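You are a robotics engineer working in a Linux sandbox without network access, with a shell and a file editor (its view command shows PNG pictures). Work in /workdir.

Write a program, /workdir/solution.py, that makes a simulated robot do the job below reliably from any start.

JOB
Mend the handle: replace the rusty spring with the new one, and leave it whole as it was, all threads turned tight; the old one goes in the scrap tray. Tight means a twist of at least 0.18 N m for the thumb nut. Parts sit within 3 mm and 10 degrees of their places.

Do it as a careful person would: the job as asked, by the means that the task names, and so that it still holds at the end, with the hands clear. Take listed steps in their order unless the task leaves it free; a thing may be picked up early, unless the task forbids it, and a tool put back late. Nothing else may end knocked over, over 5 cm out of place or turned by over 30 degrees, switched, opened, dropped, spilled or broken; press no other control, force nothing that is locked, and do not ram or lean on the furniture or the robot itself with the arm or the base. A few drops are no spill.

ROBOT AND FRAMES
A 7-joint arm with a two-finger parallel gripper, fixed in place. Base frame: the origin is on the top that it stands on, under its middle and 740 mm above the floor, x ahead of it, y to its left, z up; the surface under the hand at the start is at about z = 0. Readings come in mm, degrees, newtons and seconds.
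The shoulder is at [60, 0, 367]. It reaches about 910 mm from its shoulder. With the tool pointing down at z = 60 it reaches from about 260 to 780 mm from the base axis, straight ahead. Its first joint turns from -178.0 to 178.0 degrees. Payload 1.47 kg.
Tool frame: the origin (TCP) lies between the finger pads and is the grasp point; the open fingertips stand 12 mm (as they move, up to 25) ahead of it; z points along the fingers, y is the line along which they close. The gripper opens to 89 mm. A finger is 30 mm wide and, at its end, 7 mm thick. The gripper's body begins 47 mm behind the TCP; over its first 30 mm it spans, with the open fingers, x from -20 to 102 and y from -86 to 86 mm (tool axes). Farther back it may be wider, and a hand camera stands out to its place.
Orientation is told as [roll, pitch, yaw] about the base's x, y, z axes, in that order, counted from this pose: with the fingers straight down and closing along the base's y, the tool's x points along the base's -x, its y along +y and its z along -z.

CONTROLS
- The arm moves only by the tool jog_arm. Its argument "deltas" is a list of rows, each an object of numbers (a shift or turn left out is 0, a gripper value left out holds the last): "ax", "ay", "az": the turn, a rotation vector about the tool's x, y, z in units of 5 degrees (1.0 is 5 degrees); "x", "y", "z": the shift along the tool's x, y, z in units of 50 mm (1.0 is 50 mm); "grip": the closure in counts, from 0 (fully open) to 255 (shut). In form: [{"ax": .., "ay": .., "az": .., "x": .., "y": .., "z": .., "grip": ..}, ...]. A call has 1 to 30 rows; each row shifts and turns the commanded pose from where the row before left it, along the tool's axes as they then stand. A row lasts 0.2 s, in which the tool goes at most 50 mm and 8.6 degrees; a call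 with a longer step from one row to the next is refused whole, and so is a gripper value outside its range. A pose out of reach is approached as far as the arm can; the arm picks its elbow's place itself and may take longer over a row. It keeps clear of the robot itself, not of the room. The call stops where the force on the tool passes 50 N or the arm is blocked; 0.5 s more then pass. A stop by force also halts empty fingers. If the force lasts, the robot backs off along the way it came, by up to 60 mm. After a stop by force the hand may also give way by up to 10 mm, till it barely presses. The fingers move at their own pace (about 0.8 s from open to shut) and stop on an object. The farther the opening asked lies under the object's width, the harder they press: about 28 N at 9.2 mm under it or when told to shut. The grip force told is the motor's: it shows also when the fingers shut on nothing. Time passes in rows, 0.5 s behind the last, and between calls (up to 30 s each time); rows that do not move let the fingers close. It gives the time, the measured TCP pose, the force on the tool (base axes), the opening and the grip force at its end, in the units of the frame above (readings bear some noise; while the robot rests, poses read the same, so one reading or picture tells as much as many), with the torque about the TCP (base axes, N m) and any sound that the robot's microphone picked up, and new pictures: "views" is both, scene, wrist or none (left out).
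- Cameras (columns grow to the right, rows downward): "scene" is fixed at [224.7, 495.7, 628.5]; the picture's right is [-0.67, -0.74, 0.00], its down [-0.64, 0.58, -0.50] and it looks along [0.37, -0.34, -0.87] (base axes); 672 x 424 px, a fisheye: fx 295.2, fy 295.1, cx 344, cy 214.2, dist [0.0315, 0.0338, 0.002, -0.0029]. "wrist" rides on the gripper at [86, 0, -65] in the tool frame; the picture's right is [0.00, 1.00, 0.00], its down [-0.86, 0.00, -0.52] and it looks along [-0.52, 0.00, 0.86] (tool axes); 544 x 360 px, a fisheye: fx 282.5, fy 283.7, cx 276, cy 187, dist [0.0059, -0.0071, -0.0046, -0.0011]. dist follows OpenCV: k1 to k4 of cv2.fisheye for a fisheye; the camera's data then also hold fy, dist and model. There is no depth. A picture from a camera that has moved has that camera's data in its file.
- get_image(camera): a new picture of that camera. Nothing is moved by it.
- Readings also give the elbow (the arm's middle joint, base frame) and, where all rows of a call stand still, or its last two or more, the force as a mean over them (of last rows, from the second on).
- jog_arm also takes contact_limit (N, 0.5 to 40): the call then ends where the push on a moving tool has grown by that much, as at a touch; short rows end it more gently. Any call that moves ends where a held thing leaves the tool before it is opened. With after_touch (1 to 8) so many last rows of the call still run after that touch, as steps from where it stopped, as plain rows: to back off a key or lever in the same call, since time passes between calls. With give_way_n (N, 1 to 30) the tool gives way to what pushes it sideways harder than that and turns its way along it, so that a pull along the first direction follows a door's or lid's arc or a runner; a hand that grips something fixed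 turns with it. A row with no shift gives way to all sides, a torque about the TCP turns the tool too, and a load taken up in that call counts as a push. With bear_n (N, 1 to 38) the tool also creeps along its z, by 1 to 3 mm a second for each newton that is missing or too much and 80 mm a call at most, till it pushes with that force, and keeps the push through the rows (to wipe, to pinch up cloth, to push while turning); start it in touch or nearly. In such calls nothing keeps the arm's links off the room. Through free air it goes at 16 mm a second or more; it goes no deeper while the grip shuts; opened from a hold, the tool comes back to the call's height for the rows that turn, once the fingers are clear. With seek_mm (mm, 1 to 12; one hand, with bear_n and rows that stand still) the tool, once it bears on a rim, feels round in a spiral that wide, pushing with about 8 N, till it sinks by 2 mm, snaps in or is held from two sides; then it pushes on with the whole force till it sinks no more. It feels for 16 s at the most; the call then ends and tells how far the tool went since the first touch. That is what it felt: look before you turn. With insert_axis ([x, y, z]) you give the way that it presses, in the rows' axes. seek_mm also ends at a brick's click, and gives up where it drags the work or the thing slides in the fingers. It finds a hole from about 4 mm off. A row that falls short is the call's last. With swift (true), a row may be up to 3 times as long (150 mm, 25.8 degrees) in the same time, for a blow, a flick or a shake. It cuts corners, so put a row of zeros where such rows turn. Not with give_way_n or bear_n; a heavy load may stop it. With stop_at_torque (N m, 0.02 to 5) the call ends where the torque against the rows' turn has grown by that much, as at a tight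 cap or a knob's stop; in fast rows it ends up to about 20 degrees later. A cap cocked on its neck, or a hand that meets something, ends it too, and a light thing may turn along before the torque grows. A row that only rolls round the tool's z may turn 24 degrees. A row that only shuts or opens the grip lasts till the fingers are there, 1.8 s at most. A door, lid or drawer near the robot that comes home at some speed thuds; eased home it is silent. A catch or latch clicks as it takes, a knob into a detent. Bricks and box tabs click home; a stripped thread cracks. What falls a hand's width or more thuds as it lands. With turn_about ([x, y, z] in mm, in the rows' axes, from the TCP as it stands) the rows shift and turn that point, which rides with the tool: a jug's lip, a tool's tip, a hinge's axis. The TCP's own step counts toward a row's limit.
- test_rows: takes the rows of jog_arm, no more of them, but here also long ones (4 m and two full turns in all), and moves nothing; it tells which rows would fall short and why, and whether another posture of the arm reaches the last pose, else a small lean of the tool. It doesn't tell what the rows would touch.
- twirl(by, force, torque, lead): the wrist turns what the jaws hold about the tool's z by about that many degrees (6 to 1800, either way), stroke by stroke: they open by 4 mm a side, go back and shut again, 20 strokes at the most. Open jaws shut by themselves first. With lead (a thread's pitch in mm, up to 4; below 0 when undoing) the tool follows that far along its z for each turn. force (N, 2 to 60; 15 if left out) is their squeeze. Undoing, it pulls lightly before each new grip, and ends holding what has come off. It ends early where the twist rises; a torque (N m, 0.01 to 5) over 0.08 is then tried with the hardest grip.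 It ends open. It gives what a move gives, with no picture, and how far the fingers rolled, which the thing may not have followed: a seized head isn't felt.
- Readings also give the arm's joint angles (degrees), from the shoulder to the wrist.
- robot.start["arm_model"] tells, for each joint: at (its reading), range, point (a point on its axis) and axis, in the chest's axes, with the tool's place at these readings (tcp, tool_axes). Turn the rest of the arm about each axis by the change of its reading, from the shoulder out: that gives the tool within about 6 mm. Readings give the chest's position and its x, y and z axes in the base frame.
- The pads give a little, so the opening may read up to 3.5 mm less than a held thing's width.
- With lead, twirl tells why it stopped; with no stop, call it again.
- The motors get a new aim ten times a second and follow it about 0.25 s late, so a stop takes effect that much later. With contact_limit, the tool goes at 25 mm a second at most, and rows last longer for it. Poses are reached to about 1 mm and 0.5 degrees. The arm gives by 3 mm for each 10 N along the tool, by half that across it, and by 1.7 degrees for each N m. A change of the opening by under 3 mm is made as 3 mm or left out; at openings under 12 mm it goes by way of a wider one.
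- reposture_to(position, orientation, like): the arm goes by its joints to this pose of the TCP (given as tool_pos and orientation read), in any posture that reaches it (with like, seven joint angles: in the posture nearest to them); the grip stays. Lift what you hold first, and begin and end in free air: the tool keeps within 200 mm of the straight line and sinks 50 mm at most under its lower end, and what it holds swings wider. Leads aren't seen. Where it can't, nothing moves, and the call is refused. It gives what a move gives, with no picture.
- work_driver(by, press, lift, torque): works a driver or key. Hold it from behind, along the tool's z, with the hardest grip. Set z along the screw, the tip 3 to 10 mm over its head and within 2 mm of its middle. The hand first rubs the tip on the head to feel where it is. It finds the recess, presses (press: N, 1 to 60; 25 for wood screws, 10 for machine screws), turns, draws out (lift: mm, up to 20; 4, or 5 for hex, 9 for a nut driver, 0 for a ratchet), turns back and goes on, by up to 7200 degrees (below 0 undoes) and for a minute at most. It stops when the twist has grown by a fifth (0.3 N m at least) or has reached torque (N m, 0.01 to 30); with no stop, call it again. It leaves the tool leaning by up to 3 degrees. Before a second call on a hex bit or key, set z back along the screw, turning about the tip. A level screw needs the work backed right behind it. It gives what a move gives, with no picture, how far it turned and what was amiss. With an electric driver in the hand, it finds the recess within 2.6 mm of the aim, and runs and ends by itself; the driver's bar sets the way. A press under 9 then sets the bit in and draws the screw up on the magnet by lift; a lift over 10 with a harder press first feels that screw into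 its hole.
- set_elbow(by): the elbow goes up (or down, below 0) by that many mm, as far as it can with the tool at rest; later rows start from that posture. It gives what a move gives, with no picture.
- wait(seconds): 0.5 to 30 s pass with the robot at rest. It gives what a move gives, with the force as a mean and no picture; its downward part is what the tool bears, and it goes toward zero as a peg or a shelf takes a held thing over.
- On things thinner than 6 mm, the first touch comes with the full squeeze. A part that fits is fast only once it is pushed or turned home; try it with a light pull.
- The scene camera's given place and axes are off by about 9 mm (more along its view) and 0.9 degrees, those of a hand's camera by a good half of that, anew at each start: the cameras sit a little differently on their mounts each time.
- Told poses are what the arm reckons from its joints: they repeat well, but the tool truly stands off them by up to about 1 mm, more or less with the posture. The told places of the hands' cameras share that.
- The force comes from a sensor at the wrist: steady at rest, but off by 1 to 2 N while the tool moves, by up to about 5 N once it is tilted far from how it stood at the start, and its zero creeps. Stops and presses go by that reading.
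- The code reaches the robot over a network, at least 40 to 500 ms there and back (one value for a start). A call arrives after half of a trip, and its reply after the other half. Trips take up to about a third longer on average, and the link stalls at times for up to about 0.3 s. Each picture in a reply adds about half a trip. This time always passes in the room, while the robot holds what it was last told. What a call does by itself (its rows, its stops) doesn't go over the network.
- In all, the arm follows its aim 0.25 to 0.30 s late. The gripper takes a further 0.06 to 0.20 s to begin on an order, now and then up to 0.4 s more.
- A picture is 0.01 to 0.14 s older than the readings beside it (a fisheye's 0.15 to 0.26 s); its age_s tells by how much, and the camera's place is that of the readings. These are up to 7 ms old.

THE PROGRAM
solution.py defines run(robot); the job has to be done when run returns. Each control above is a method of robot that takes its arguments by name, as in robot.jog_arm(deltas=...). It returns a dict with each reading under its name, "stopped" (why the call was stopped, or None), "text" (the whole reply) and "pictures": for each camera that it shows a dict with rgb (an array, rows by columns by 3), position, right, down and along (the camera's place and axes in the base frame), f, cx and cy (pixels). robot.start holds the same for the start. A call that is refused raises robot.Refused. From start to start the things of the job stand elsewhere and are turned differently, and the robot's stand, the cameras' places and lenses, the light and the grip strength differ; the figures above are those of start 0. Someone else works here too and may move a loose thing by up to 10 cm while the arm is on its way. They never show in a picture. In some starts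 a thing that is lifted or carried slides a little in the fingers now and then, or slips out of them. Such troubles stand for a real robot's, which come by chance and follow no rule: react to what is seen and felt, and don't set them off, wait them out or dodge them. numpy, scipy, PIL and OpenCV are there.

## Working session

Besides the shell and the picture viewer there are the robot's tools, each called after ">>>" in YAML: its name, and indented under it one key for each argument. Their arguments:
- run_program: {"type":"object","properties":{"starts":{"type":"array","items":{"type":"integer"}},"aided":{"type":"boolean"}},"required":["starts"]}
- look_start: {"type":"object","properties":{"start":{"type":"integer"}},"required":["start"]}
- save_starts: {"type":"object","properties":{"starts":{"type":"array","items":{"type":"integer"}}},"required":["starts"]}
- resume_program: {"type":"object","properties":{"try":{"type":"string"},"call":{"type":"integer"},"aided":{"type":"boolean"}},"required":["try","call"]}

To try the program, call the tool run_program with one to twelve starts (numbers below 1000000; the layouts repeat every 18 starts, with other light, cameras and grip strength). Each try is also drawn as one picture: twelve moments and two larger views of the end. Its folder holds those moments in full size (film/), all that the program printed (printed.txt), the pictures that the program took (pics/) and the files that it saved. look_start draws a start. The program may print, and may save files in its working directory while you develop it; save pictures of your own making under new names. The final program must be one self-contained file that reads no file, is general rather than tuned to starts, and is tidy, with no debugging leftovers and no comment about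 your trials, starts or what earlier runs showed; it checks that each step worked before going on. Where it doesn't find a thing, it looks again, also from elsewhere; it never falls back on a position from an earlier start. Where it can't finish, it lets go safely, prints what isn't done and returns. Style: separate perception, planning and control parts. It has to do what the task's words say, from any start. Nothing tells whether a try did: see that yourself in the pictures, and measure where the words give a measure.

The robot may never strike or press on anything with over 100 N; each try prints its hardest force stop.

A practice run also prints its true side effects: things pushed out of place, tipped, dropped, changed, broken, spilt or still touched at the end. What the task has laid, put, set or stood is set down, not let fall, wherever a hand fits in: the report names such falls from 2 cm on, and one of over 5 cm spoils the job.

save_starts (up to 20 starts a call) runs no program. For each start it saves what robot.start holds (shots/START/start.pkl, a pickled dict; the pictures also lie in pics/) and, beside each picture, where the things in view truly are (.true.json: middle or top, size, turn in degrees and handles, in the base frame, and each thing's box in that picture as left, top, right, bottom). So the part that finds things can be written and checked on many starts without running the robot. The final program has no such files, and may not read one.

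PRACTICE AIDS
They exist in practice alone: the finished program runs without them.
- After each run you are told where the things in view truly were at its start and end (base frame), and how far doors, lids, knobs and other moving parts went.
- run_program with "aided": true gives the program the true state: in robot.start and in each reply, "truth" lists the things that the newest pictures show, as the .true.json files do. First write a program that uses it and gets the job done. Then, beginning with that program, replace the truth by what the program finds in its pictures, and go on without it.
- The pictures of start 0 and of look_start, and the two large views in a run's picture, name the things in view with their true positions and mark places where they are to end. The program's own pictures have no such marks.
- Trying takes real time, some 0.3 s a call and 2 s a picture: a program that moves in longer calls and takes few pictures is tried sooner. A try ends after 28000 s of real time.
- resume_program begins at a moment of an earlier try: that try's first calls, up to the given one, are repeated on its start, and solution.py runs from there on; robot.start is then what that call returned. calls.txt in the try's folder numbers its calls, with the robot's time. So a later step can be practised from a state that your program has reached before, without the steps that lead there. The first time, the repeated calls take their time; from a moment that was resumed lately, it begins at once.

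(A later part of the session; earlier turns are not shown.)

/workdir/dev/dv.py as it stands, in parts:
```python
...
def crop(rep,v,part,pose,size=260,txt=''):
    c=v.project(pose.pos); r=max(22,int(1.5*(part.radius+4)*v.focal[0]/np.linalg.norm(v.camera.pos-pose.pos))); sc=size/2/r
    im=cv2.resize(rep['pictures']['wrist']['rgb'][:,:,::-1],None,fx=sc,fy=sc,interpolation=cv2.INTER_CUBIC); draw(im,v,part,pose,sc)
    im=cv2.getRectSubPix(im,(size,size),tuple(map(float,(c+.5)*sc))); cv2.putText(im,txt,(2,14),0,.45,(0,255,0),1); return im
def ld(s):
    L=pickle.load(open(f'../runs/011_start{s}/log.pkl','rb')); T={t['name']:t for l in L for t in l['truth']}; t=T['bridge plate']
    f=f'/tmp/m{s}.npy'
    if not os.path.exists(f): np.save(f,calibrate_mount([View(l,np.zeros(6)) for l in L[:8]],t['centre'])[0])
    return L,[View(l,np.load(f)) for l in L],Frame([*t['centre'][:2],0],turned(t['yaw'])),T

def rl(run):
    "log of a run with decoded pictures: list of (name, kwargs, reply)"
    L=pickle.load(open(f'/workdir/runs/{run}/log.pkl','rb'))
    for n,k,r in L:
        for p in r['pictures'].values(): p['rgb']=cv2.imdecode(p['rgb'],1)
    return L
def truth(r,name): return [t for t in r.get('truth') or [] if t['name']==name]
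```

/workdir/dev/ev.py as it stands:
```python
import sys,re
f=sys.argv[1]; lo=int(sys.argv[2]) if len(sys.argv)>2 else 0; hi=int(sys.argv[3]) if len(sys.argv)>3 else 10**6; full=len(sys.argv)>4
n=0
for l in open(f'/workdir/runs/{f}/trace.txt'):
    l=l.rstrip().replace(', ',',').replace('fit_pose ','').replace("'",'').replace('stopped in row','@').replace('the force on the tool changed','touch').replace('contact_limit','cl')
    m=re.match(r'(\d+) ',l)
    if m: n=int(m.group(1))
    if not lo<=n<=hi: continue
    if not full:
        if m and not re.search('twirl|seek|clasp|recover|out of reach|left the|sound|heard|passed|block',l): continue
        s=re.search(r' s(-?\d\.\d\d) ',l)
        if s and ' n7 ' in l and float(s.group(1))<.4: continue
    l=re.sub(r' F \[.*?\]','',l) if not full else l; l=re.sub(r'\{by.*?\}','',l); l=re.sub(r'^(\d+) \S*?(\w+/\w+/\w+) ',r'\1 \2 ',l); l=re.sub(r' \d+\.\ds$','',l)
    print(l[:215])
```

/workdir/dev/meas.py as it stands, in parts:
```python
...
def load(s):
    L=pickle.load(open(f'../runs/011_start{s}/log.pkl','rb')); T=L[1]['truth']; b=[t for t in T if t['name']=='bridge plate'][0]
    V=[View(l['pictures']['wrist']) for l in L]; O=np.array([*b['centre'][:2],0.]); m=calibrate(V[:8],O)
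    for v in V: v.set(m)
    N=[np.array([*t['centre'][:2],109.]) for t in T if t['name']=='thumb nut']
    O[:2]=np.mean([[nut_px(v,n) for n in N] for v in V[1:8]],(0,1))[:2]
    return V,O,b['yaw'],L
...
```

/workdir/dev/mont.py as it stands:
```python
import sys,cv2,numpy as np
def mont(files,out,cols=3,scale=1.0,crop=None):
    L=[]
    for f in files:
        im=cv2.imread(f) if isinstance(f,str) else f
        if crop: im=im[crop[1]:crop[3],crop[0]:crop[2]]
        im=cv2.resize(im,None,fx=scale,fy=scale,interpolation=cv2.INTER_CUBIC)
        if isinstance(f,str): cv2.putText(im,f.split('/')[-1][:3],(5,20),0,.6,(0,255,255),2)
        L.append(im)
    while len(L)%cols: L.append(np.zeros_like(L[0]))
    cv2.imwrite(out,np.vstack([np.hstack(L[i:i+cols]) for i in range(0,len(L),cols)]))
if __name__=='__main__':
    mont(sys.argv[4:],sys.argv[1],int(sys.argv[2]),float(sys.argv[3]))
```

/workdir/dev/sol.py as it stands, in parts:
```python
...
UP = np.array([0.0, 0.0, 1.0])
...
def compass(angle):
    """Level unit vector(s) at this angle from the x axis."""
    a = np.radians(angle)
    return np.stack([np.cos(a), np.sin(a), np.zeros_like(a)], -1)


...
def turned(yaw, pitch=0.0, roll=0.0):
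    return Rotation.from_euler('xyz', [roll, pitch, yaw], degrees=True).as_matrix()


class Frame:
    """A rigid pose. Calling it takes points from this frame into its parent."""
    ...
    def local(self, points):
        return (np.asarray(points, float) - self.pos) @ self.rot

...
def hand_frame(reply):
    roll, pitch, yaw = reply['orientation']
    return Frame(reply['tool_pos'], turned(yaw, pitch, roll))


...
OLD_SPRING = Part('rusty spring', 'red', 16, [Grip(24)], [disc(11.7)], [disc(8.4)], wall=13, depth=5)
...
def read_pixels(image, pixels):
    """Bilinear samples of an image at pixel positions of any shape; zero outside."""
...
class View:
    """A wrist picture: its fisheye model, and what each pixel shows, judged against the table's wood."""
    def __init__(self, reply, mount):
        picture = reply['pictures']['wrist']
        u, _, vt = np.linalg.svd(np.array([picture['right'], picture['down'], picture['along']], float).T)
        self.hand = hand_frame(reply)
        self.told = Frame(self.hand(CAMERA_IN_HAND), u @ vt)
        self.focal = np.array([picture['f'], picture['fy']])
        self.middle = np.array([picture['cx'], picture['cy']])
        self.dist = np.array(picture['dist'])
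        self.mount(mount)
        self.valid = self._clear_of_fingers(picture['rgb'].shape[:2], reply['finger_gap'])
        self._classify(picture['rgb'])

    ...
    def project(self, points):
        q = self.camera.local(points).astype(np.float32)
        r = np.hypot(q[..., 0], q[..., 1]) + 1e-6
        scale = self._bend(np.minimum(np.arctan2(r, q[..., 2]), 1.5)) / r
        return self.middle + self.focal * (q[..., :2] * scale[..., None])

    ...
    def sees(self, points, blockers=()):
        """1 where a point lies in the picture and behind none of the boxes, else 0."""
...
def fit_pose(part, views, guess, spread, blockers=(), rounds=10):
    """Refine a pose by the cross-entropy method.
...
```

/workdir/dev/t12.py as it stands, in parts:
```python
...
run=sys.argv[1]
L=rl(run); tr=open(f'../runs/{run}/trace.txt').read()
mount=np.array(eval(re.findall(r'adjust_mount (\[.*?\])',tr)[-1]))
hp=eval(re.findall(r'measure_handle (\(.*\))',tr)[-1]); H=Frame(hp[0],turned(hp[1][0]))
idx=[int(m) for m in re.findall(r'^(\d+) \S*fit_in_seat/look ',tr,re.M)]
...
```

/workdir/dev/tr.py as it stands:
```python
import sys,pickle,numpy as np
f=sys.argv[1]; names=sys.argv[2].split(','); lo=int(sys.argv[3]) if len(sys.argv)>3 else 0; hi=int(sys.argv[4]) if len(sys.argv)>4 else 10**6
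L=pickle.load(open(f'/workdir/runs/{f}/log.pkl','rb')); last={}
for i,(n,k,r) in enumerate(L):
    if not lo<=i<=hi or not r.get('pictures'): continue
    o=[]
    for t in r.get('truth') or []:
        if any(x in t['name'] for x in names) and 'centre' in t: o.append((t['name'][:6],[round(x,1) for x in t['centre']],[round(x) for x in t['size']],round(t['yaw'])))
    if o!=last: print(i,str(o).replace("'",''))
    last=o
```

```bash
cd /workdir; python3 dev/ev.py 017_start22 | grep -v 'twirl\|scrap tray' | sed -n '6,100p' | cut -c1-190
```

```text
   # measure_handle ([441.0,40.2,0.0],[-135.0,0.0,0.0])
   # adjust_mount [-2.47,3.63,-4.24,-0.02,0.31,-0.36] 935/939
   # thumb nut n3 ([415.1,14.8,104.4],[-135.0,0.0,0.0]) d[-0.4,0.1,-0.1] s0.89
   # thumb nut n3 ([466.3,66.1,104.3],[-135.0,0.0,0.0]) d[-0.1,0.4,-0.2] s0.91
   # measure_handle ([440.7,40.5,0.0],[-135.0,0.0,0.0])
   # new spring n7 ([336.5,-114.3,6.0],[-135.0,0.0,0.0]) d[-0.4,-0.8,-2.0] s0.67
36 unscrew/clasp/grip t261 [414.4,15.3,132.4] [-0.3,-0.2,25.7] g 26.7 j [-84,23,80,150,-45,34,-171]
   # plan_set_down ([426.6,196.1,27.5],[-135.0,0.1,0.0])
58 unscrew/clasp/grip t477 [465.4,66.0,133.6] [-0.2,-0.1,26.1] g 26.7 j [-48,19,54,140,-30,32,-175]
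   # plan_set_down ([554.0,12.2,27.5],[-135.0,0.0,0.0])
60 set_down/travel/move t481 [492.6,49.8,150.3] [-0.1,0.2,-22.9] g 13.5 j [-47,20,53,135,-27,36,-131]  @ 7: the held thing left the tool; the commanded pose is now the measured one
61 recover/grip t482 [492.5,49.7,150.2] [-0.2,0.1,-22.9] g 34.5 j [-47,20,53,135,-27,36,-131]
   # thumb nut n3 ([469.4,54.9,112.9],[-134.8,85.7,-154.3]) d[0.2,-1.3,-0.4] s0.17
   # thumb nut n7 ([644.0,45.5,10.4],[-135.0,0.0,0.0]) d[1.7,-0.1,-0.1] s0.93
   # thumb nut n3 ([643.6,44.9,10.5],[-134.8,-3.7,-1.0]) d[0.0,0.0,0.1] s0.90
97 take_from_seat/clasp/grip t553 [441.2,41.3,114.1] [0.0,0.1,-134.7] g 26.1 j [-20,11,25,147,-12,23,-31]
   # plan_set_down ([398.6,310.0,24.1],[-134.7,0.1,0.0])
110 take_from_seat/clasp/grip t577 [447.8,33.5,105.3] [0.3,-0.3,-134.7] g 56.1 j [-18,14,21,146,-14,22,-30]
   # plan_set_down ([320.4,189.0,20.3],[-134.7,-0.3,0.3])
125 take_from_seat/clasp/grip t602 [440.6,40.2,97.8] [0.0,0.0,-135.2] g 24.0 j [-26,15,28,146,-20,21,-24]
   # plan_set_down ([561.7,211.1,32.8],[-135.0,0.0,0.0])
   # rusty spring n3 ([562.0,212.1,11.6],[-135.3,-0.6,-0.6]) d[0.0,0.0,0.2] s0.64
   # new spring n3 ([336.3,-113.4,8.0],[-135.4,0.4,-4.4]) d[-0.1,0.1,0.0] s0.82
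   # plan_grasp (([336.3,-113.4,28.2],[159.2,0.0,0.0]),40)
   # new spring n1 ([336.1,-114.1,8.0],[-50.8,0.0,0.0]) d[-0.2,-0.7,0.0] s0.73
152 pick_up/clasp/grip t653 [335.6,-114.1,28.1] [0.2,0.3,159.3] g 23.7 j [-22,22,0,161,1,-2,-2]
   # new spring n1 ([441.7,40.1,129.7],[14.4,0.4,0.0]) d[0.9,0.1,0.0] s0.70
   # new spring n3 ([440.9,40.2,75.9],[-135.0,0.0,0.0]) d[0.2,-0.2,-1.1] s0.62
   # latch tongue n3 ([313.5,196.6,2.7],[-135.1,-2.5,1.0]) d[-0.1,0.0,-0.0] s0.91
   # plan_grasp (([320.5,189.5,21.8],[-135.1,0.0,0.0]),72)
   # latch tongue n1 ([313.3,196.1,2.0],[-135.0,0.0,0.0]) d[-0.2,-0.5,0.0] s0.99
184 pick_up/clasp/grip t704 [321.2,189.2,23.6] [0.0,0.1,-135.2] g 44.1 j [31,24,0,155,-18,0,5]
185 recover/move t706 [320.5,188.6,66.0] [0.0,0.1,-135.1] g 43.5 j [23,14,9,158,-14,9,1] {cl: 20}
186 recover/move t710 [321.1,189.2,150.0] [-0.1,0.1,-135.2] g 43.5 j [19,-7,17,159,5,28,-12] {cl: 20}
   # latch tongue n3 ([443.0,38.5,83.5],[-129.7,7.5,31.2]) d[0.0,-0.4,-0.4] s0.14
   # latch tongue n7 ([354.2,230.7,1.7],[-136.1,0.0,0.0]) d[-0.6,0.0,-0.3] s0.84
   # latch tongue n3 ([354.4,231.0,2.4],[-135.9,-3.1,0.7]) d[-0.0,0.1,0.1] s0.92
   # plan_grasp (([361.3,223.9,21.8],[-135.9,0.0,0.0]),65)
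   # latch tongue n1 ([354.0,230.6,2.0],[-136.1,0.0,0.0]) d[-0.4,-0.4,0.0] s0.99
221 pick_up/clasp/grip t777 [360.2,223.5,22.1] [0.0,0.0,-135.8] g 56.1 j [28,28,5,145,-19,7,7]
   # latch tongue n1 ([441.9,42.4,130.4],[-135.1,-0.2,0.2]) d[0.9,1.7,0.0] s1.02
   # latch tongue n3 ([441.2,40.3,86.8],[-136.0,0.0,0.0]) d[0.4,-0.2,-0.2] s0.91
   # bridge plate n3 ([398.6,309.8,2.2],[-134.4,-0.2,0.1]) d[0.0,0.0,0.2] s0.91
   # plan_grasp (([398.6,309.8,25.1],[-134.4,0.0,0.0]),42)
   # bridge plate n1 ([398.2,309.4,2.0],[-134.5,0.0,0.0]) d[-0.4,-0.4,0.0] s0.99
253 pick_up/clasp/grip t826 [398.6,310.0,25.1] [0.1,0.1,-134.9] g 26.1 j [30,36,10,128,-19,18,12]
255 lower_into/travel/move t831 [432.7,97.2,132.7] [-0.1,0.0,-134.9] g 13.5 j [0,7,14,147,-4,26,-28]  @ 10: the held thing left the tool; the commanded pose is now the measured one
256 recover/grip t833 [432.7,97.4,132.6] [-0.1,0.0,-134.9] g 33.6 j [0,7,14,147,-4,27,-28]
257 recover/move t834 [432.3,97.1,150.4] [-0.1,0.0,-134.9] g 33.6 j [0,4,15,146,-2,30,-29] {cl: 20}
258 recover/move t835 [432.3,97.1,150.1] [-0.1,0.0,-134.9] g 33.6 j [0,4,15,146,-2,30,-29] {cl: 20}
   # bridge plate n3 ([443.1,42.0,91.8],[-130.4,15.7,29.6]) d[0.5,0.8,0.0] s0.30
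   # bridge plate n7 ([432.9,138.1,3.3],[-121.3,0.0,0.0]) d[-0.4,-1.2,1.3] s0.83
   # bridge plate n7 ([432.9,138.0,3.6],[-121.3,0.0,0.0]) d[-1.4,1.1,-6.4] s0.82
   # bridge plate n7 ([457.2,94.8,6.4],[-135.0,0.0,0.0]) d[-2.6,-1.8,-3.6] s0.54
   # bridge plate n7 ([387.4,24.3,6.3],[-134.9,0.0,0.0]) d[3.9,6.2,-3.7] s0.44
   # bridge plate n3 ([432.7,138.2,2.1],[-121.2,0.0,1.4]) d[-0.0,-0.0,-0.0] s0.94
   # plan_grasp None
   # plan_grasp (([455.5,175.8,25.1],[-121.2,0.0,0.0]),42)
   # plan_grasp (([426.5,195.8,27.6],[150.0,0.0,-0.0]),42)
   # plan_grasp (([426.5,195.8,27.6],[150.0,0.0,-0.0]),42)
   # thumb nut n1 ([427.5,195.3,10.5],[-135.0,0.0,-0.0]) d[1.0,-0.5,0.0] s0.95
292 pick_up/clasp/grip t903 [427.6,194.9,27.3] [-0.1,0.2,150.0] g 26.1 j [37,31,-6,138,15,12,47]
   # plan_set_down ([426.8,252.6,27.3],[-135.0,0.2,0.0])
294 set_down/travel/move t907 [427.2,252.4,72.4] [0.1,0.1,-135.7] g 13.5 j [29,25,5,133,-6,21,-5]  @ 10: the held thing left the tool; the commanded pose is now the measured one
295 recover/grip t909 [427.3,252.6,72.5] [0.1,0.1,-135.8] g 34.5 j [29,25,5,133,-6,21,-5]
296 recover/move t911 [426.6,252.2,117.7] [0.1,0.1,-135.8] g 34.5 j [28,18,6,134,-4,28,-6] {cl: 20}
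297 recover/move t914 [426.8,252.2,149.8] [0.1,0.1,-135.8] g 34.5 j [27,13,7,134,-3,33,-8] {cl: 20}
   # bridge plate n3 ([432.7,138.1,2.4],[-121.2,0.3,1.5]) d[-0.1,0.0,0.2] s0.94
   # plan_grasp (([455.5,175.8,25.1],[-121.2,0.0,0.0]),42)
   # bridge plate n1 ([432.5,138.0,2.0],[-121.2,0.0,0.0]) d[-0.2,-0.1,0.0] s0.96
313 recover/move t938 [454.7,175.8,79.1] [0.2,0.3,-121.4] g 42.3 j [30,22,-5,137,5,21,-38] {cl: 20}
314 recover/move t942 [454.1,176.1,150.0] [0.2,0.3,-121.5] g 42.3 j [30,11,-6,137,2,32,-36] {cl: 20}
   # bridge plate n3 ([442.3,41.6,92.3],[-130.8,14.2,27.7]) d[0.2,0.7,0.8] s0.29
   # bridge plate n7 ([432.9,138.1,3.1],[-121.3,0.0,0.0]) d[-0.3,-1.3,1.1] s0.82
   # bridge plate n7 ([433.0,137.9,4.1],[-121.3,0.0,0.0]) d[-1.3,1.0,-5.9] s0.81
   # bridge plate n7 ([457.2,94.8,6.1],[-135.0,0.0,0.0]) d[-2.6,-1.8,-3.9] s0.54
   # bridge plate n7 ([387.6,24.2,6.5],[-135.1,0.0,0.0]) d[6.2,6.1,-3.5] s0.44
   # bridge plate n3 ([432.8,138.3,2.7],[-121.3,0.1,1.1]) d[0.0,0.0,-0.1] s0.94
   # plan_grasp (([455.7,175.9,25.1],[-121.3,0.0,0.0]),42)
   # bridge plate n1 ([432.7,137.6,2.0],[-121.2,0.0,0.0]) d[-0.1,-0.7,0.0] s0.96
350 recover/move t1010 [454.7,176.3,79.5] [0.4,-0.3,-121.2] g 42.3 j [51,25,-24,135,24,23,-52] {cl: 20}
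351 recover/move t1013 [454.8,176.3,149.8] [0.3,-0.3,-121.2] g 42.3 j [56,13,-31,136,12,33,-43] {cl: 20}
   # bridge plate n3 ([442.3,41.0,91.3],[-130.4,15.5,27.2]) d[0.2,0.3,0.2] s0.28
   # bridge plate n7 ([432.8,138.2,2.8],[-121.2,0.0,0.0]) d[-0.4,-1.1,0.8] s0.82
   # bridge plate n7 ([432.9,137.9,3.9],[-121.4,0.0,0.0]) d[-1.4,1.1,-6.1] s0.80
   # bridge plate n7 ([457.3,95.0,5.9],[-134.9,0.0,0.0]) d[-2.5,0.5,-4.1] s0.54
   # bridge plate n7 ([387.2,24.2,5.4],[-135.2,0.0,0.0]) d[4.8,7.2,-4.6] s0.44
   # bridge plate n3 ([432.8,138.1,2.3],[-121.4,-0.2,1.2]) d[0.0,0.1,0.2] s0.94
   # plan_grasp (([455.7,175.7,25.1],[-121.4,0.0,0.0]),42)
   # bridge plate n1 ([432.6,137.7,2.0],[-121.3,0.0,0.0]) d[-0.3,-0.4,0.0] s0.94
387 recover/move t1082 [454.8,175.1,79.4] [0.4,0.1,-121.6] g 42.3 j [73,33,-44,134,48,30,-68] {cl: 20}
388 recover/move t1086 [454.5,174.6,149.7] [0.4,0.1,-121.5] g 42.3 j [86,23,-60,136,33,37,-58] {cl: 20}
   # bridge plate n3 ([443.7,39.9,88.3],[-131.1,11.7,-14.8]) d[0.2,0.1,-0.3] s0.27
   # bridge plate n7 ([432.9,138.0,2.7],[-121.3,0.0,0.0]) d[-0.4,-1.4,0.7] s0.83
   # bridge plate n7 ([433.0,137.8,3.6],[-121.3,0.0,0.0]) d[-1.3,0.9,-6.4] s0.81
```

```bash
cd /workdir; python3 dev/tr.py 017_start22 bridge,tongue,nut | cut -c1-250 | awk 'NR%1==0' | tail -50 | cut -c1-230 | awk '{k=$2 $3 $4 $5; if(k!=p) print; p=k}' | head -30
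```

```text
0 [(latch , [448.0, 33.0, 87.0], [36, 56, 4], -135), (bridge, [441.0, 40.0, 92.0], [102, 26, 4], -135), (thumb , [466.0, 66.0, 102.0], [27, 27, 15], -135), (thumb , [415.0, 15.0, 102.0], [27, 27, 15], -135)]
64 [(latch , [447.0, 33.0, 87.0], [36, 56, 4], -135), (bridge, [440.0, 40.0, 92.0], [102, 26, 4], -135), (thumb , [643.0, 45.0, 8.0], [27, 27, 15], 160), (thumb , [427.0, 196.0, 8.0], [27, 27, 15], -133)]
128 [(latch , [320.0, 189.0, 2.0], [36, 56, 4], -135), (bridge, [398.0, 309.0, 2.0], [102, 26, 4], -135), (thumb , [643.0, 45.0, 8.0], [27, 27, 15], 160), (thumb , [427.0, 196.0, 8.0], [27, 27, 15], -133)]
189 [(latch , [361.0, 223.0, 2.0], [36, 56, 4], -136), (bridge, [398.0, 309.0, 2.0], [102, 26, 4], -135), (thumb , [643.0, 45.0, 8.0], [27, 27, 15], 160), (thumb , [427.0, 196.0, 8.0], [27, 27, 15], -133)]
225 [(latch , [449.0, 35.0, 130.0], [36, 56, 4], -136), (bridge, [398.0, 309.0, 2.0], [102, 26, 4], -135), (thumb , [643.0, 45.0, 8.0], [27, 27, 15], 160), (thumb , [427.0, 196.0, 8.0], [27, 27, 15], -133)]
233 [(latch , [447.0, 33.0, 87.0], [36, 56, 4], -136), (bridge, [398.0, 309.0, 2.0], [102, 26, 4], -135), (thumb , [643.0, 45.0, 8.0], [27, 27, 15], 160), (thumb , [427.0, 196.0, 8.0], [27, 27, 15], -133)]
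```

```bash
cd /workdir; python3 dev/ev.py 017_start35 120 | grep -v 'twirl' | awk '!/scrap tray n[17].*s0\.[0-3]/' | cut -c1-200 | head -70
```

```text
   # scrap tray n7 ([666.4,386.7,12.0],[-132.0,0.0,0.0]) d[-0.5,2.5,0.0] s0.72
   # plan_grasp (([432.8,329.8,28.2],[-135.0,0.0,-0.0]),40)
   # rusty spring n1 ([433.9,330.1,8.0],[-135.0,-0.1,-0.0]) d[1.1,0.3,0.0] s0.57
130 pick_up/clasp/grip t716 [434.5,330.4,28.2] [0.1,0.0,-134.9] g 23.9 j [36,39,5,120,-9,22,3]
   # plan_set_down None
132 recover/move t720 [434.2,330.0,118.4] [0.0,0.0,-134.9] g 23.9 j [33,25,8,122,-6,33,1] {cl: 20}
133 recover/move t722 [434.1,330.7,150.0] [0.0,0.1,-134.9] g 23.9 j [33,21,9,122,-5,37,0] {cl: 20}
   # plan_set_down ([433.5,330.1,28.2],[-135.0,0.1,0.0])
134 set_down/travel/move t724 [433.5,330.0,73.2] [0.1,0.1,-134.9] g 23.9 j [34,32,7,121,-8,27,2]
135 set_down/feel_down/move t726 [434.0,330.2,37.5] [0.1,0.0,-134.9] g 23.9 j [35,37,6,120,-9,23,3] {cl: 6}
136 set_down/feel_down/move t728 [433.7,329.9,28.2] [0.1,0.1,-134.9] g 23.9 j [35,39,6,120,-9,22,3] {cl: 3} @ 8: touch by as much as was asked; the commanded pose now lies on the rows line,as far alon
137 set_down/release/grip t730 [433.7,329.9,28.2] [0.1,0.1,-134.9] g 35.9 j [35,39,6,120,-9,22,3]
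138 release/rise/move t732 [433.8,329.8,73.0] [0.0,0.1,-134.9] g 35.9 j [34,32,7,121,-8,27,2]
   # scrap tray n7 ([666.4,386.7,12.0],[-132.2,0.0,0.0]) d[-0.5,2.5,0.0] s0.73
   # plan_grasp (([433.1,329.7,28.2],[-135.0,0.0,-0.0]),40)
   # rusty spring n1 ([433.4,329.5,8.0],[-135.0,0.0,-0.0]) d[0.3,-0.2,0.0] s0.56
161 pick_up/clasp/grip t773 [433.8,329.1,28.8] [0.1,0.0,-134.9] g 23.9 j [43,38,-1,120,2,22,-5]
   # plan_set_down None
163 recover/move t777 [433.5,329.3,118.3] [0.1,0.0,-134.9] g 23.9 j [43,25,-2,122,1,33,-4] {cl: 20}
164 recover/move t779 [433.5,329.6,149.8] [0.1,0.0,-134.9] g 23.9 j [43,21,-2,122,1,37,-4] {cl: 20}
   # plan_set_down ([433.3,329.5,28.8],[-135.0,-0.0,0.0])
165 set_down/travel/move t781 [433.2,329.5,73.7] [0.1,0.1,-134.9] g 23.9 j [42,31,-1,122,1,27,-4]
166 set_down/feel_down/move t783 [433.2,329.7,39.5] [0.1,0.0,-134.9] g 23.9 j [42,37,-1,120,1,23,-4] {cl: 6}
167 set_down/feel_down/move t785 [433.8,329.7,28.7] [0.1,0.0,-134.9] g 23.9 j [42,38,-1,120,1,22,-4] {cl: 3} @ 8: touch by as much as was asked; the commanded pose now lies on the rows line,as far alo
168 set_down/release/grip t787 [433.8,329.7,28.7] [0.1,0.0,-134.9] g 35.9 j [42,38,-1,120,1,22,-4]
169 release/rise/move t789 [433.2,329.7,74.5] [0.1,0.0,-134.9] g 35.9 j [42,31,-1,122,0,27,-4]
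   # scrap tray n7 ([666.5,387.0,12.0],[-132.1,0.0,0.0]) d[1.6,0.7,0.0] s0.72
   # plan_grasp (([433.4,330.1,28.2],[-135.0,0.0,-0.0]),40)
   # rusty spring n1 ([434.1,329.9,8.0],[-135.0,0.0,-0.0]) d[0.6,-0.2,0.0] s0.57
192 pick_up/clasp/grip t831 [433.9,330.1,28.6] [0.4,0.1,-134.8] g 23.9 j [50,39,-8,120,12,22,-12]
   # plan_set_down None
194 recover/move t836 [433.6,330.1,118.2] [0.3,0.1,-134.8] g 23.9 j [52,25,-11,122,8,33,-9] {cl: 20}
195 recover/move t838 [434.1,329.9,150.0] [0.3,0.1,-134.8] g 23.9 j [53,21,-12,122,6,37,-8] {cl: 20}
   # plan_set_down ([432.8,330.0,28.7],[-135.0,0.1,0.0])
196 set_down/travel/move t840 [432.8,330.6,74.0] [-0.1,0.0,-135.2] g 12.0 j [52,32,-10,121,11,28,-11]  heard: thud | @ 4: the held thing left the tool; the commanded pose is now the measured one
197 recover/grip t841 [432.6,330.5,73.8] [-0.1,0.0,-135.2] g 34.0 j [52,32,-10,121,11,28,-11]
198 recover/move t844 [432.6,330.9,118.7] [-0.1,0.0,-135.2] g 34.0 j [53,25,-11,122,9,33,-10] {cl: 20}
199 recover/move t846 [432.7,330.5,150.8] [-0.1,0.1,-135.2] g 34.0 j [53,21,-12,122,7,38,-8] {cl: 20}
   # scrap tray n7 ([666.5,386.9,12.0],[-132.0,0.0,0.0]) d[1.6,0.6,0.0] s0.73
   # rusty spring n3 ([547.9,222.3,80.1],[114.5,84.3,1.5]) d[0.6,0.6,0.3] s0.11
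   # scrap tray n7 ([666.4,386.9,12.0],[-131.9,0.0,0.0]) d[1.6,0.6,0.0] s0.73
244 search/travel/move t934 [651.9,401.8,225.0] [0.1,0.1,-134.3] g 88.7 j [37,75,-21,16,20,90,-14]  out of reach,approached as far as the arm can: row 7 (row 7: the arm is stretched; short by 8.0 mm a
245 recover/relax/move t935 [651.1,402.0,237.1] [0.1,0.2,-134.3] g 88.7 j [38,71,-21,22,20,89,-15] {cl: 20} out of reach,approached as far as the arm can: row 1 (row 1: the arm is stretched; short by 
246 recover/relax/move t950 [391.4,223.9,381.2] [0.1,0.1,-134.3] g 88.7 j [60,-17,-23,124,-7,72,-6] {cl: 20}
247 recover/relax t951 [391.1,224.6,379.6] [0.0,0.0,-146.1] g 88.7 j [33,-15,1,124,0,71,0] {position: [390.9504083698484,224.6593581398971,380.0],orientation: [0,0,-145.83012791154138],like: [34.16987
   # rusty spring n3 ([549.8,216.4,74.2],[-131.0,14.1,22.9]) d[0.1,0.1,-0.2] s0.10
   # scrap tray n7 ([666.6,387.0,12.0],[-132.0,0.0,0.0]) d[1.8,0.7,0.0] s0.72
277 search/travel/move t1009 [651.6,402.1,225.0] [0.0,-0.2,-134.5] g 88.7 j [34,70,2,24,-2,86,-11]  out of reach,approached as far as the arm can: row 7 (row 7: the arm is stretched; short by 9.0 mm a
278 recover/relax/move t1010 [650.0,401.4,236.0] [0.0,-0.1,-134.5] g 88.7 j [34,71,2,21,-2,89,-11] {cl: 20} out of reach,approached as far as the arm can: row 1 (row 1: the arm is stretched; short by 
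279 recover/relax/move t1025 [390.6,225.5,379.6] [0.0,-0.1,-134.5] g 88.7 j [32,-15,2,124,1,71,-12] {cl: 20}
280 recover/relax t1026 [390.7,224.7,380.6] [0.0,-0.1,-145.9] g 88.7 j [33,-15,1,124,0,72,0] {position: [390.8194766505218,224.85211555303383,380.0],orientation: [0,0,-145.79675018861911],like: [34.20
   # rusty spring n3 ([550.2,216.2,74.3],[-132.1,14.1,21.2]) d[0.3,-0.1,-0.1] s0.10
   # scrap tray n7 ([666.6,386.9,12.0],[-132.2,0.0,0.0]) d[1.8,0.5,0.0] s0.73
310 search/travel/move t1084 [651.6,402.7,225.2] [0.0,-0.1,-134.0] g 88.7 j [34,72,2,21,-2,88,-11]  out of reach,approached as far as the arm can: row 7 (row 7: the arm is stretched; short by 8.0 mm a
311 recover/relax/move t1085 [650.4,401.4,235.2] [-0.1,-0.1,-134.0] g 88.7 j [34,70,2,22,-2,88,-11] {cl: 20} out of reach,approached as far as the arm can: row 1 (row 1: the arm is stretched; short by
312 recover/relax/move t1099 [390.0,225.2,379.7] [-0.1,-0.1,-134.0] g 88.7 j [33,-15,2,124,0,71,-12] {cl: 20}
313 recover/relax t1101 [390.3,225.1,379.6] [-0.1,-0.2,-145.6] g 88.7 j [31,-15,3,124,1,71,-1] {position: [390.6634858947669,225.08144991518358,380.0],orientation: [0,0,-145.75702160522073],like: [34.
```

View /workdir/runs/017_start35/film.png

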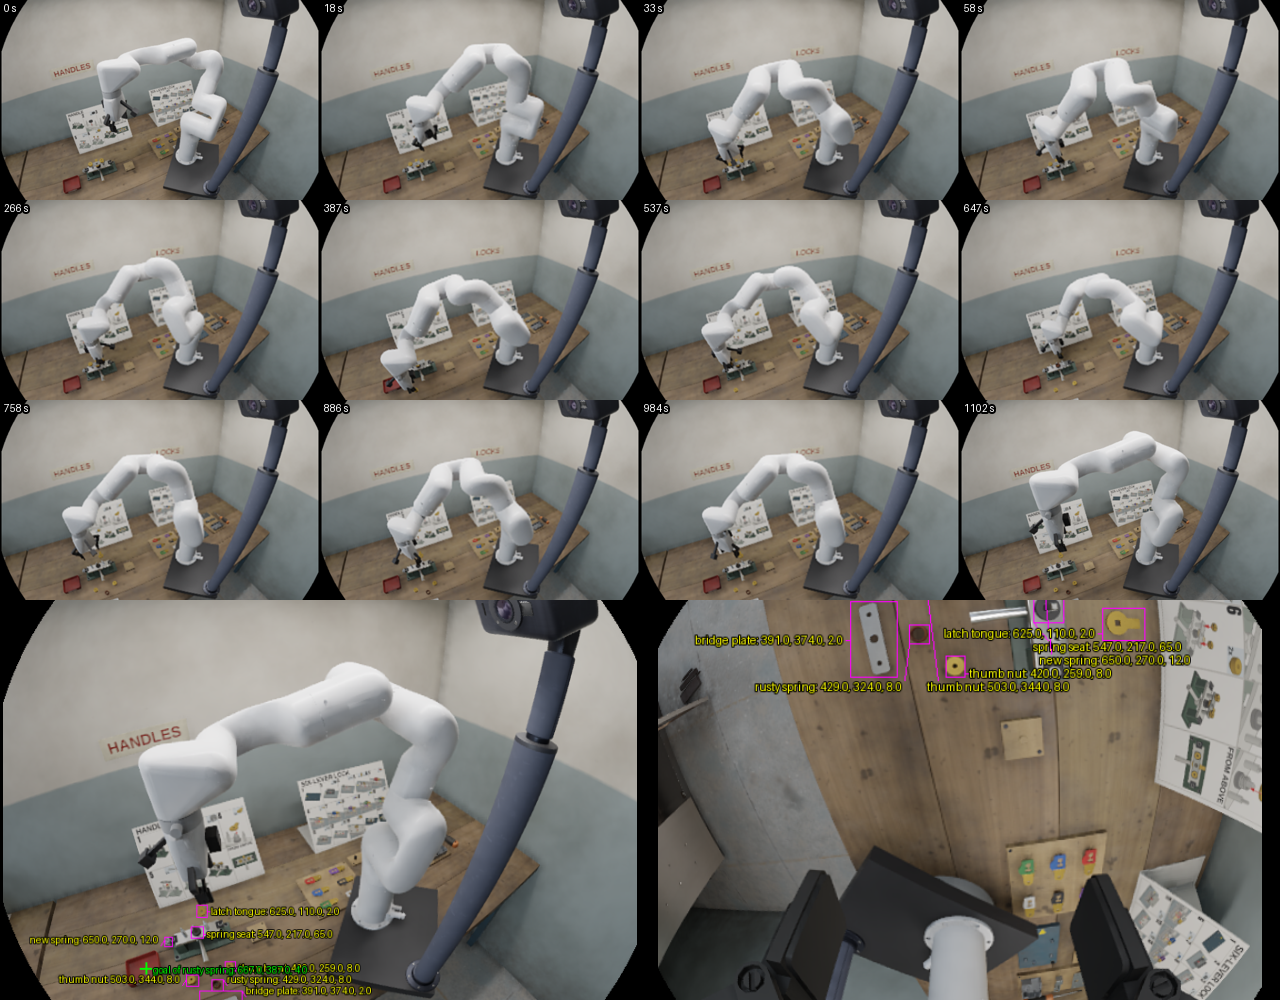

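```bash
cd /workdir/dev; cat > slips.py <<'EOF'
import sys,glob,pickle,re,numpy as np
from sol import *
for d in sorted(sum([glob.glob(f'/workdir/runs/{p}_start*') for p in sys.argv[1:]],[])):
    L=pickle.load(open(d+'/log.pkl','rb')); tr=open(d+'/trace.txt').read()
    m=re.findall(r'measure_handle (\(.*\))',tr)
    if not m: continue
    hp=eval(m[-1]); H=Frame(hp[0],turned(hp[1][0]))
    names={int(a):b for a,b in re.findall(r'^(\d+) (\S+)',tr,re.M)}
    known={}
    for i,(n,k,r) in enumerate(L):
        if 'left the tool' in (r['stopped'] or ''):
            w=round(L[i-1][2]['finger_gap'])
            before=[t for l in L[:i] if l[2].get('pictures') for t in l[2].get('truth') or [] if 'centre' in t][-60:]
            new={}
            for l in L[i:i+34]:
                if not l[2].get('pictures'): continue
                for t in l[2].get('truth') or []:
                    if 'centre' in t and any(x in t['name'] for x in {True:('nut','bridge','spring'),False:('tongue',)}[w<30]) and 'seat' not in t['name']:
                        if not any(b['name']==t['name'] and np.linalg.norm(np.subtract(b['centre'],t['centre']))<3 for b in before):
                            new[(t['name'],*np.round(H.local(t['centre'])).astype(int).tolist())]=[round(x) for x in t['size']]
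            print(d[-12:],i,names[i].split('/')[0],'w',w,'hand',np.round(H.local(r['tool_pos'])).astype(int),'->',str(new).replace("'",'')[:200])
EOF
python3 slips.py 017
```

```text
/017_start22 60 take_off w 27 hand [-43  30 150] -> {(thumb nut, -146, 140, 8): [27, 27, 15], (thumb nut, -100, -120, 8): [27, 27, 15]}
/017_start22 255 fit_plate w 26 hand [-34 -46 133] -> {(bridge plate, -63, -75, 2): [102, 26, 4]}
/017_start22 294 fit_plate w 26 hand [-140 -159   72] -> {(thumb nut, -121, -119, 8): [27, 27, 15], (thumb nut, -122, -119, 8): [27, 27, 15]}
/017_start29 61 take_off w 27 hand [-112  -84  109] -> {(thumb nut, -93, -62, 8): [27, 27, 15], (thumb nut, -101, -120, 8): [27, 27, 15]}
/017_start33 199 fit_plate w 26 hand [-180 -198   70] -> {}
/017_start35 196 recover w 24 hand [   0 -161   74] -> {(rusty spring, 7, -159, 8): [24, 24, 16]}
/017_start42 60 take_off w 27 hand [ -24 -120   92] -> {}
/017_start42 323 fit_nut w 27 hand [-127 -204   55] -> {(thumb nut, -141, -166, 13): [27, 27, 15]}
```

```bash
cd /workdir/dev; cat > t13.py <<'EOF'
from dv import *
import re,sys
def setup(run):
    L=rl(run); tr=open(f'../runs/{run}/trace.txt').read()
    mount=np.array(eval(re.findall(r'adjust_mount (\[.*?\])',tr)[-1]))
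    hp=eval(re.findall(r'measure_handle (\(.*\))',tr)[-1]); H=Frame(hp[0],turned(hp[1][0]))
    looks=[(int(a),b) for a,b in re.findall(r'^(\d+) (\S*look) ',tr,re.M)]
    return L,mount,H,looks
if __name__=='__main__':
    L,mount,H,looks=setup('017_start35')
    ids=[i for i,n in looks if 200<i<245 and 'search/look' in n]; print(ids)
    V=[View(L[i][2],mount) for i in ids]
    P=Frame([429,324,8])
    ims=[crop(L[i][2],v,OLD_SPRING,P,200,str(i)) for i,v in zip(ids,V) if v.sees(P.pos[None])[0]]
    raw=[]
    for i,v in zip(ids,V):
        if v.sees(P.pos[None])[0]:
            c=v.project(P.pos); raw.append(cv2.resize(cv2.getRectSubPix(L[i][2]['pictures']['wrist']['rgb'][:,:,::-1].copy(),(50,50),tuple(map(float,c))),(200,200),interpolation=cv2.INTER_CUBIC))
    red=[cv2.cvtColor(cv2.resize((cv2.getRectSubPix(v.kinds['red'],(50,50),tuple(map(float,v.project(P.pos))))*255).astype(np.uint8),(200,200)),8) for v in V if v.sees(P.pos[None])[0]]
    cv2.imwrite('/tmp/a.png',np.vstack([np.hstack(raw[:7]),np.hstack(red[:7])]))
    print(fit_pose(OLD_SPRING,V[:7],P,(3,3,2.5,0,0,0)).score)
EOF
python3 t13.py
```

```text
[202, 204, 206, 208, 210, 212, 214, 223, 225, 227, 229, 231, 233, 235, 237, 239, 241, 243]
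0.41066096223742754
```

View /tmp/a.png

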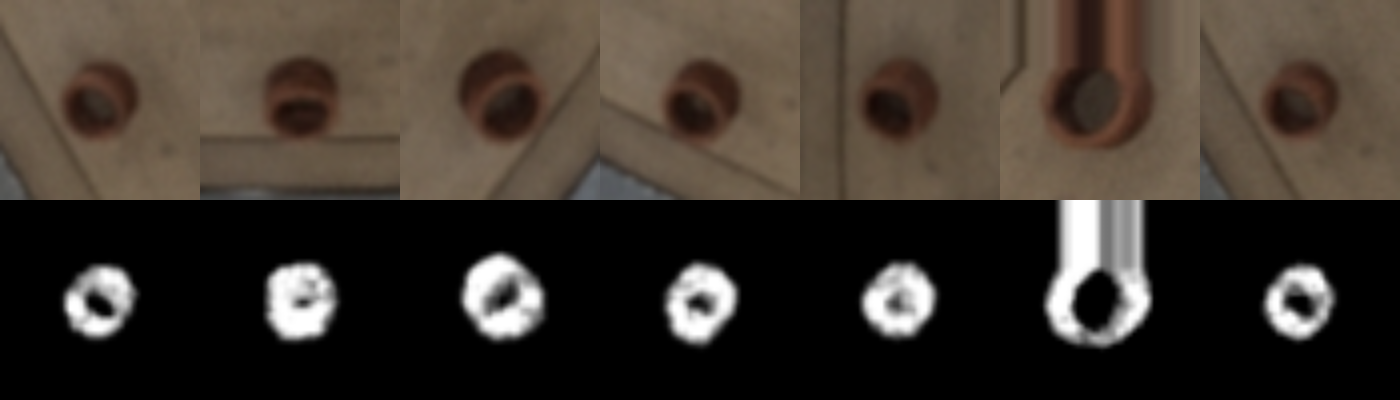

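```bash
cd /workdir; python3 dev/ev.py 017_start42 57 100 | grep -v 'twirl\|scrap tray' | cut -c1-170 | head -14; python3 dev/ev.py 017_start42 300 380 | grep -v 'twirl\|scrap tray' | cut -c1-170 | head -34
```

```text
58 unscrew/clasp/grip t594 [473.6,183.1,132.2] [0.2,-0.2,39.6] g 26.7 j [-28,27,51,131,-35,37,-171]
   # plan_set_down ([490.2,23.4,27.4],[179.8,0.0,0.0])
60 set_down/travel/move t601 [486.3,62.6,91.5] [-0.1,-0.1,-126.5] g 14.5 j [-11,22,18,136,-16,24,-34]  @ 22: the held thing left the tool; the commanded pose is now the m
61 recover/grip t603 [486.5,62.6,91.5] [0.0,-0.1,-126.4] g 34.3 j [-11,22,18,136,-16,24,-34]
62 recover/move t605 [486.1,62.1,135.9] [0.0,-0.1,-126.4] g 34.3 j [-14,14,22,137,-10,30,-38] {cl: 20}
63 recover/move t607 [486.2,61.9,150.1] [0.0,-0.1,-126.4] g 34.3 j [-14,12,22,137,-8,33,-39] {cl: 20}
   # thumb nut n3 ([473.0,179.8,107.2],[-150.8,88.3,60.1]) d[-0.2,-0.2,-0.3] s0.19
   # thumb nut n7 ([443.3,75.0,6.9],[-0.2,0.0,0.0]) d[-1.8,-2.7,-3.6] s0.69
   # thumb nut n3 ([443.2,74.7,6.6],[-2.8,-2.1,-0.5]) d[-0.0,0.0,-0.1] s0.85
   # plan_grasp (([443.0,61.8,26.7],[-91.0,58.0,0.0]),42)
   # thumb nut n1 ([443.2,75.0,4.5],[-16.0,0.0,180.0]) d[-0.0,0.4,0.0] s0.89
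99 pick_up/clasp/grip t683 [443.2,62.1,26.6] [0.0,57.6,-91.2] g 24.8 j [-59,55,40,130,34,36,-148]
   # plan_set_down ([370.3,44.5,27.9],[-90.2,-28.0,0.0])
   # thumb nut n3 ([546.2,183.0,104.2],[-0.2,0.0,0.0]) d[-0.3,0.1,-0.3] s0.85
   # thumb nut n3 ([369.7,25.7,12.5],[1.5,-14.6,88.5]) d[0.1,-0.0,-0.0] s0.70
   # plan_grasp (([375.7,13.0,34.4],[-111.4,55.0,-26.8]),42)
   # thumb nut n1 ([369.9,25.9,13.0],[0.0,90.0,88.9]) d[0.3,0.3,0.0] s0.83
322 pick_up/clasp/grip t1245 [376.1,12.5,35.1] [-26.3,54.9,-111.3] g 26.7 j [73,-99,-119,128,-53,68,-78]
323 pick_up/rise/move t1246 [382.3,-20.2,54.6] [-26.2,54.9,-111.3] g 14.5 j [72,-98,-115,125,-49,72,-80]  @ 6: the held thing left the tool; the commanded pose is now the
324 recover/grip t1248 [382.5,-20.0,54.6] [-26.2,54.9,-111.3] g 34.3 j [72,-98,-115,125,-49,72,-80]
325 recover/move t1251 [388.7,-58.9,77.8] [-26.2,54.9,-111.3] g 34.3 j [71,-96,-110,121,-45,78,-82] {cl: 20}
326 recover/move t1255 [389.1,-58.3,149.3] [-26.2,54.9,-111.3] g 34.3 j [69,-92,-102,125,-39,81,-78] {cl: 20}
   # thumb nut n3 ([472.0,185.7,108.2],[-107.5,89.0,-169.6]) d[-0.3,0.3,0.3] s0.10
   # thumb nut n7 ([369.5,16.2,13.3],[-0.2,0.0,0.0]) d[-0.4,2.7,2.8] s0.52
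   # thumb nut n3 ([369.8,14.1,14.0],[-27.5,87.3,-119.0]) d[-0.1,0.1,-0.5] s0.70
   # plan_grasp (([375.8,1.5,34.4],[-111.0,55.0,-26.8]),42)
   # thumb nut n1 ([369.6,14.0,13.0],[0.0,90.0,88.5]) d[-0.2,-0.1,0.0] s0.79
361 pick_up/clasp/grip t1332 [376.2,1.4,34.7] [-26.7,55.1,-110.9] g 26.7 j [73,-98,-118,126,-51,69,-80]
   # plan_set_down ([451.7,62.7,25.2],[179.8,-28.0,0.0])
   # thumb nut n3 ([433.1,62.0,10.4],[-165.0,-1.0,0.3]) d[-0.0,0.0,-0.1] s0.89
   # plan_grasp (([433.1,62.0,27.6],[-176.8,0.0,0.0]),42)
   # thumb nut n1 ([433.6,61.8,10.5],[33.2,0.0,0.0]) d[0.5,-0.2,0.0] s0.93
380 pick_up/clasp/grip t1372 [433.3,61.3,27.6] [0.1,0.1,-176.8] g 26.1 j [117,-60,-118,137,-87,50,62]
```

```bash
cd /workdir/dev; cat > t14.py <<'EOF'
from t13 import *
import glob
ims=[]
for d in sorted(glob.glob('../runs/017_start*')):
    run=d.split('/')[-1]; L,mount,H,looks=setup(run)
    e=np.array([r['elbow'] for n,k,r in L]); i=e[:,2].argmin()
    F=np.array([np.linalg.norm(r['contact_force']) for n,k,r in L])
    print(run,'lowest elbow',e[i],i,'handle frame',H.local(e[i]),'maxF %.0f'%F.max())
    ids=[i for i,n in looks if n.startswith('scrap/locate')]
    if ids:
        r=L[ids[1]][2]; v=View(r,mount); P=np.array(truth(r,'rusty spring')[0]['centre']); c=v.project(P)
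        ims.append(cv2.resize(cv2.getRectSubPix(r['pictures']['wrist']['rgb'][:,:,::-1].copy(),(130,130),tuple(map(float,c))),(260,260),interpolation=cv2.INTER_CUBIC))
cv2.imwrite('/tmp/a.png',np.vstack([np.hstack(ims[:4]),np.hstack(ims[4:8])]))
EOF
python3 t14.py
```

```text
017_start19 lowest elbow [315.9 -42.2 512.9] 154 handle frame [  25.  -140.3  512.9] maxF 4
017_start21 lowest elbow [346.  -53.2 429.9] 155 handle frame [ 144.3 -229.9  429.9] maxF 5
017_start22 lowest elbow [ 292.2 -129.1  503. ] 497 handle frame [224.9  14.9 503. ] maxF 6
017_start26 lowest elbow [150.  230.1 533. ] 88 handle frame [  59.9 -133.2  533. ] maxF 3
017_start28 lowest elbow [ 309.1 -140.2  450.1] 126 handle frame [-192.   -63.9  450.1] maxF 2
017_start29 lowest elbow [311.   67.1 513. ] 247 handle frame [  28.9 -250.5  513. ] maxF 3
017_start30 lowest elbow [ 264. -104.  558.] 221 handle frame [ -23.5 -178.9  558. ] maxF 6
017_start33 lowest elbow [290.   10.1 556. ] 162 handle frame [ 77.7 -35.3 556. ] maxF 5
017_start35 lowest elbow [308.1 161.9 396.1] 244 handle frame [ 207.1 -129.5  396.1] maxF 2
017_start42 lowest elbow [  19.  -285.9  294.1] 321 handle frame [-489.8 -470.6  294.1] maxF 2
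```

View /tmp/a.png

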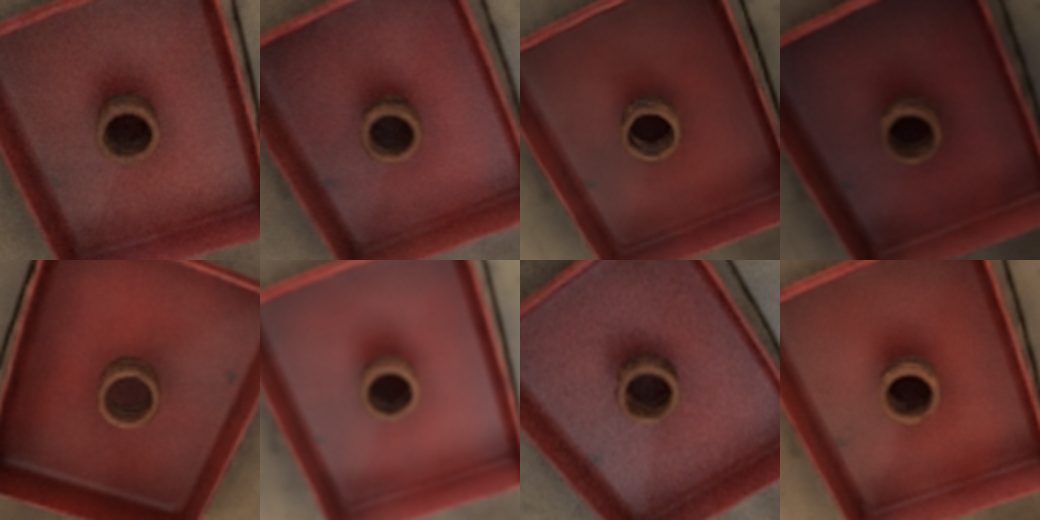

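```bash
cd /workdir/dev; cat > t15.py <<'EOF'
from t13 import *
import glob
np.set_printoptions(precision=2)
for d in sorted(glob.glob('../runs/017_start*')):
    run=d.split('/')[-1]; L,mount,H,looks=setup(run)
    ids=[i for i,n in looks if n.startswith('scrap/locate')] or [204,208,229]
    S=[];T=[]
    for i in ids:
        r=L[i][2]; v=View(r,mount); P=np.array(truth(r,'rusty spring')[0]['centre'])
        P=fit_pose(OLD_SPRING,[v],Frame(P),(1.5,1.5,0,0,0,0)).pose.pos
        a=np.arange(0,360,10); S.append(read_pixels(v.colour,v.project(P+7*UP+10.3*compass(a))))
        T.append(read_pixels(v.colour,v.project(P-8*UP+30*compass(a))))
    S=np.vstack(S);T=np.vstack(T)
    print(run,'spring',np.percentile(S,[10,50,90],axis=0).T[:2].ravel(),'ground',np.percentile(T,[10,50,90],axis=0).T[:2].ravel())
EOF
python3 t15.py
```

```text
017_start19 spring [0.27 0.29 0.31 0.01 0.04 0.07] ground [ 0.38  0.47  0.61 -0.15 -0.13 -0.11]
017_start21 spring [0.28 0.3  0.32 0.01 0.05 0.07] ground [ 0.4   0.49  0.63 -0.19 -0.17 -0.13]
017_start22 spring [0.27 0.29 0.32 0.01 0.04 0.07] ground [ 0.41  0.55  0.72 -0.15 -0.13 -0.11]
017_start26 spring [0.3  0.32 0.34 0.03 0.06 0.09] ground [ 0.43  0.58  0.7  -0.19 -0.18 -0.14]
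017_start28 spring [0.25 0.29 0.32 0.03 0.05 0.07] ground [ 0.39  0.55  0.66 -0.15 -0.13 -0.1 ]
017_start29 spring [0.28 0.3  0.33 0.01 0.05 0.07] ground [ 0.36  0.49  0.59 -0.16 -0.15 -0.13]
017_start30 spring [0.27 0.29 0.32 0.02 0.05 0.07] ground [ 0.29  0.4   0.63 -0.19 -0.17 -0.13]
017_start33 spring [0.25 0.28 0.31 0.02 0.04 0.07] ground [ 0.37  0.52  0.67 -0.13 -0.12 -0.1 ]
017_start35 spring [0.17 0.22 0.29 0.01 0.03 0.07] ground [-0.01  0.01  0.03 -0.04 -0.    0.02]
017_start42 spring [0.28 0.3  0.33 0.02 0.05 0.08] ground [ 0.39  0.52  0.64 -0.16 -0.13 -0.1 ]
```

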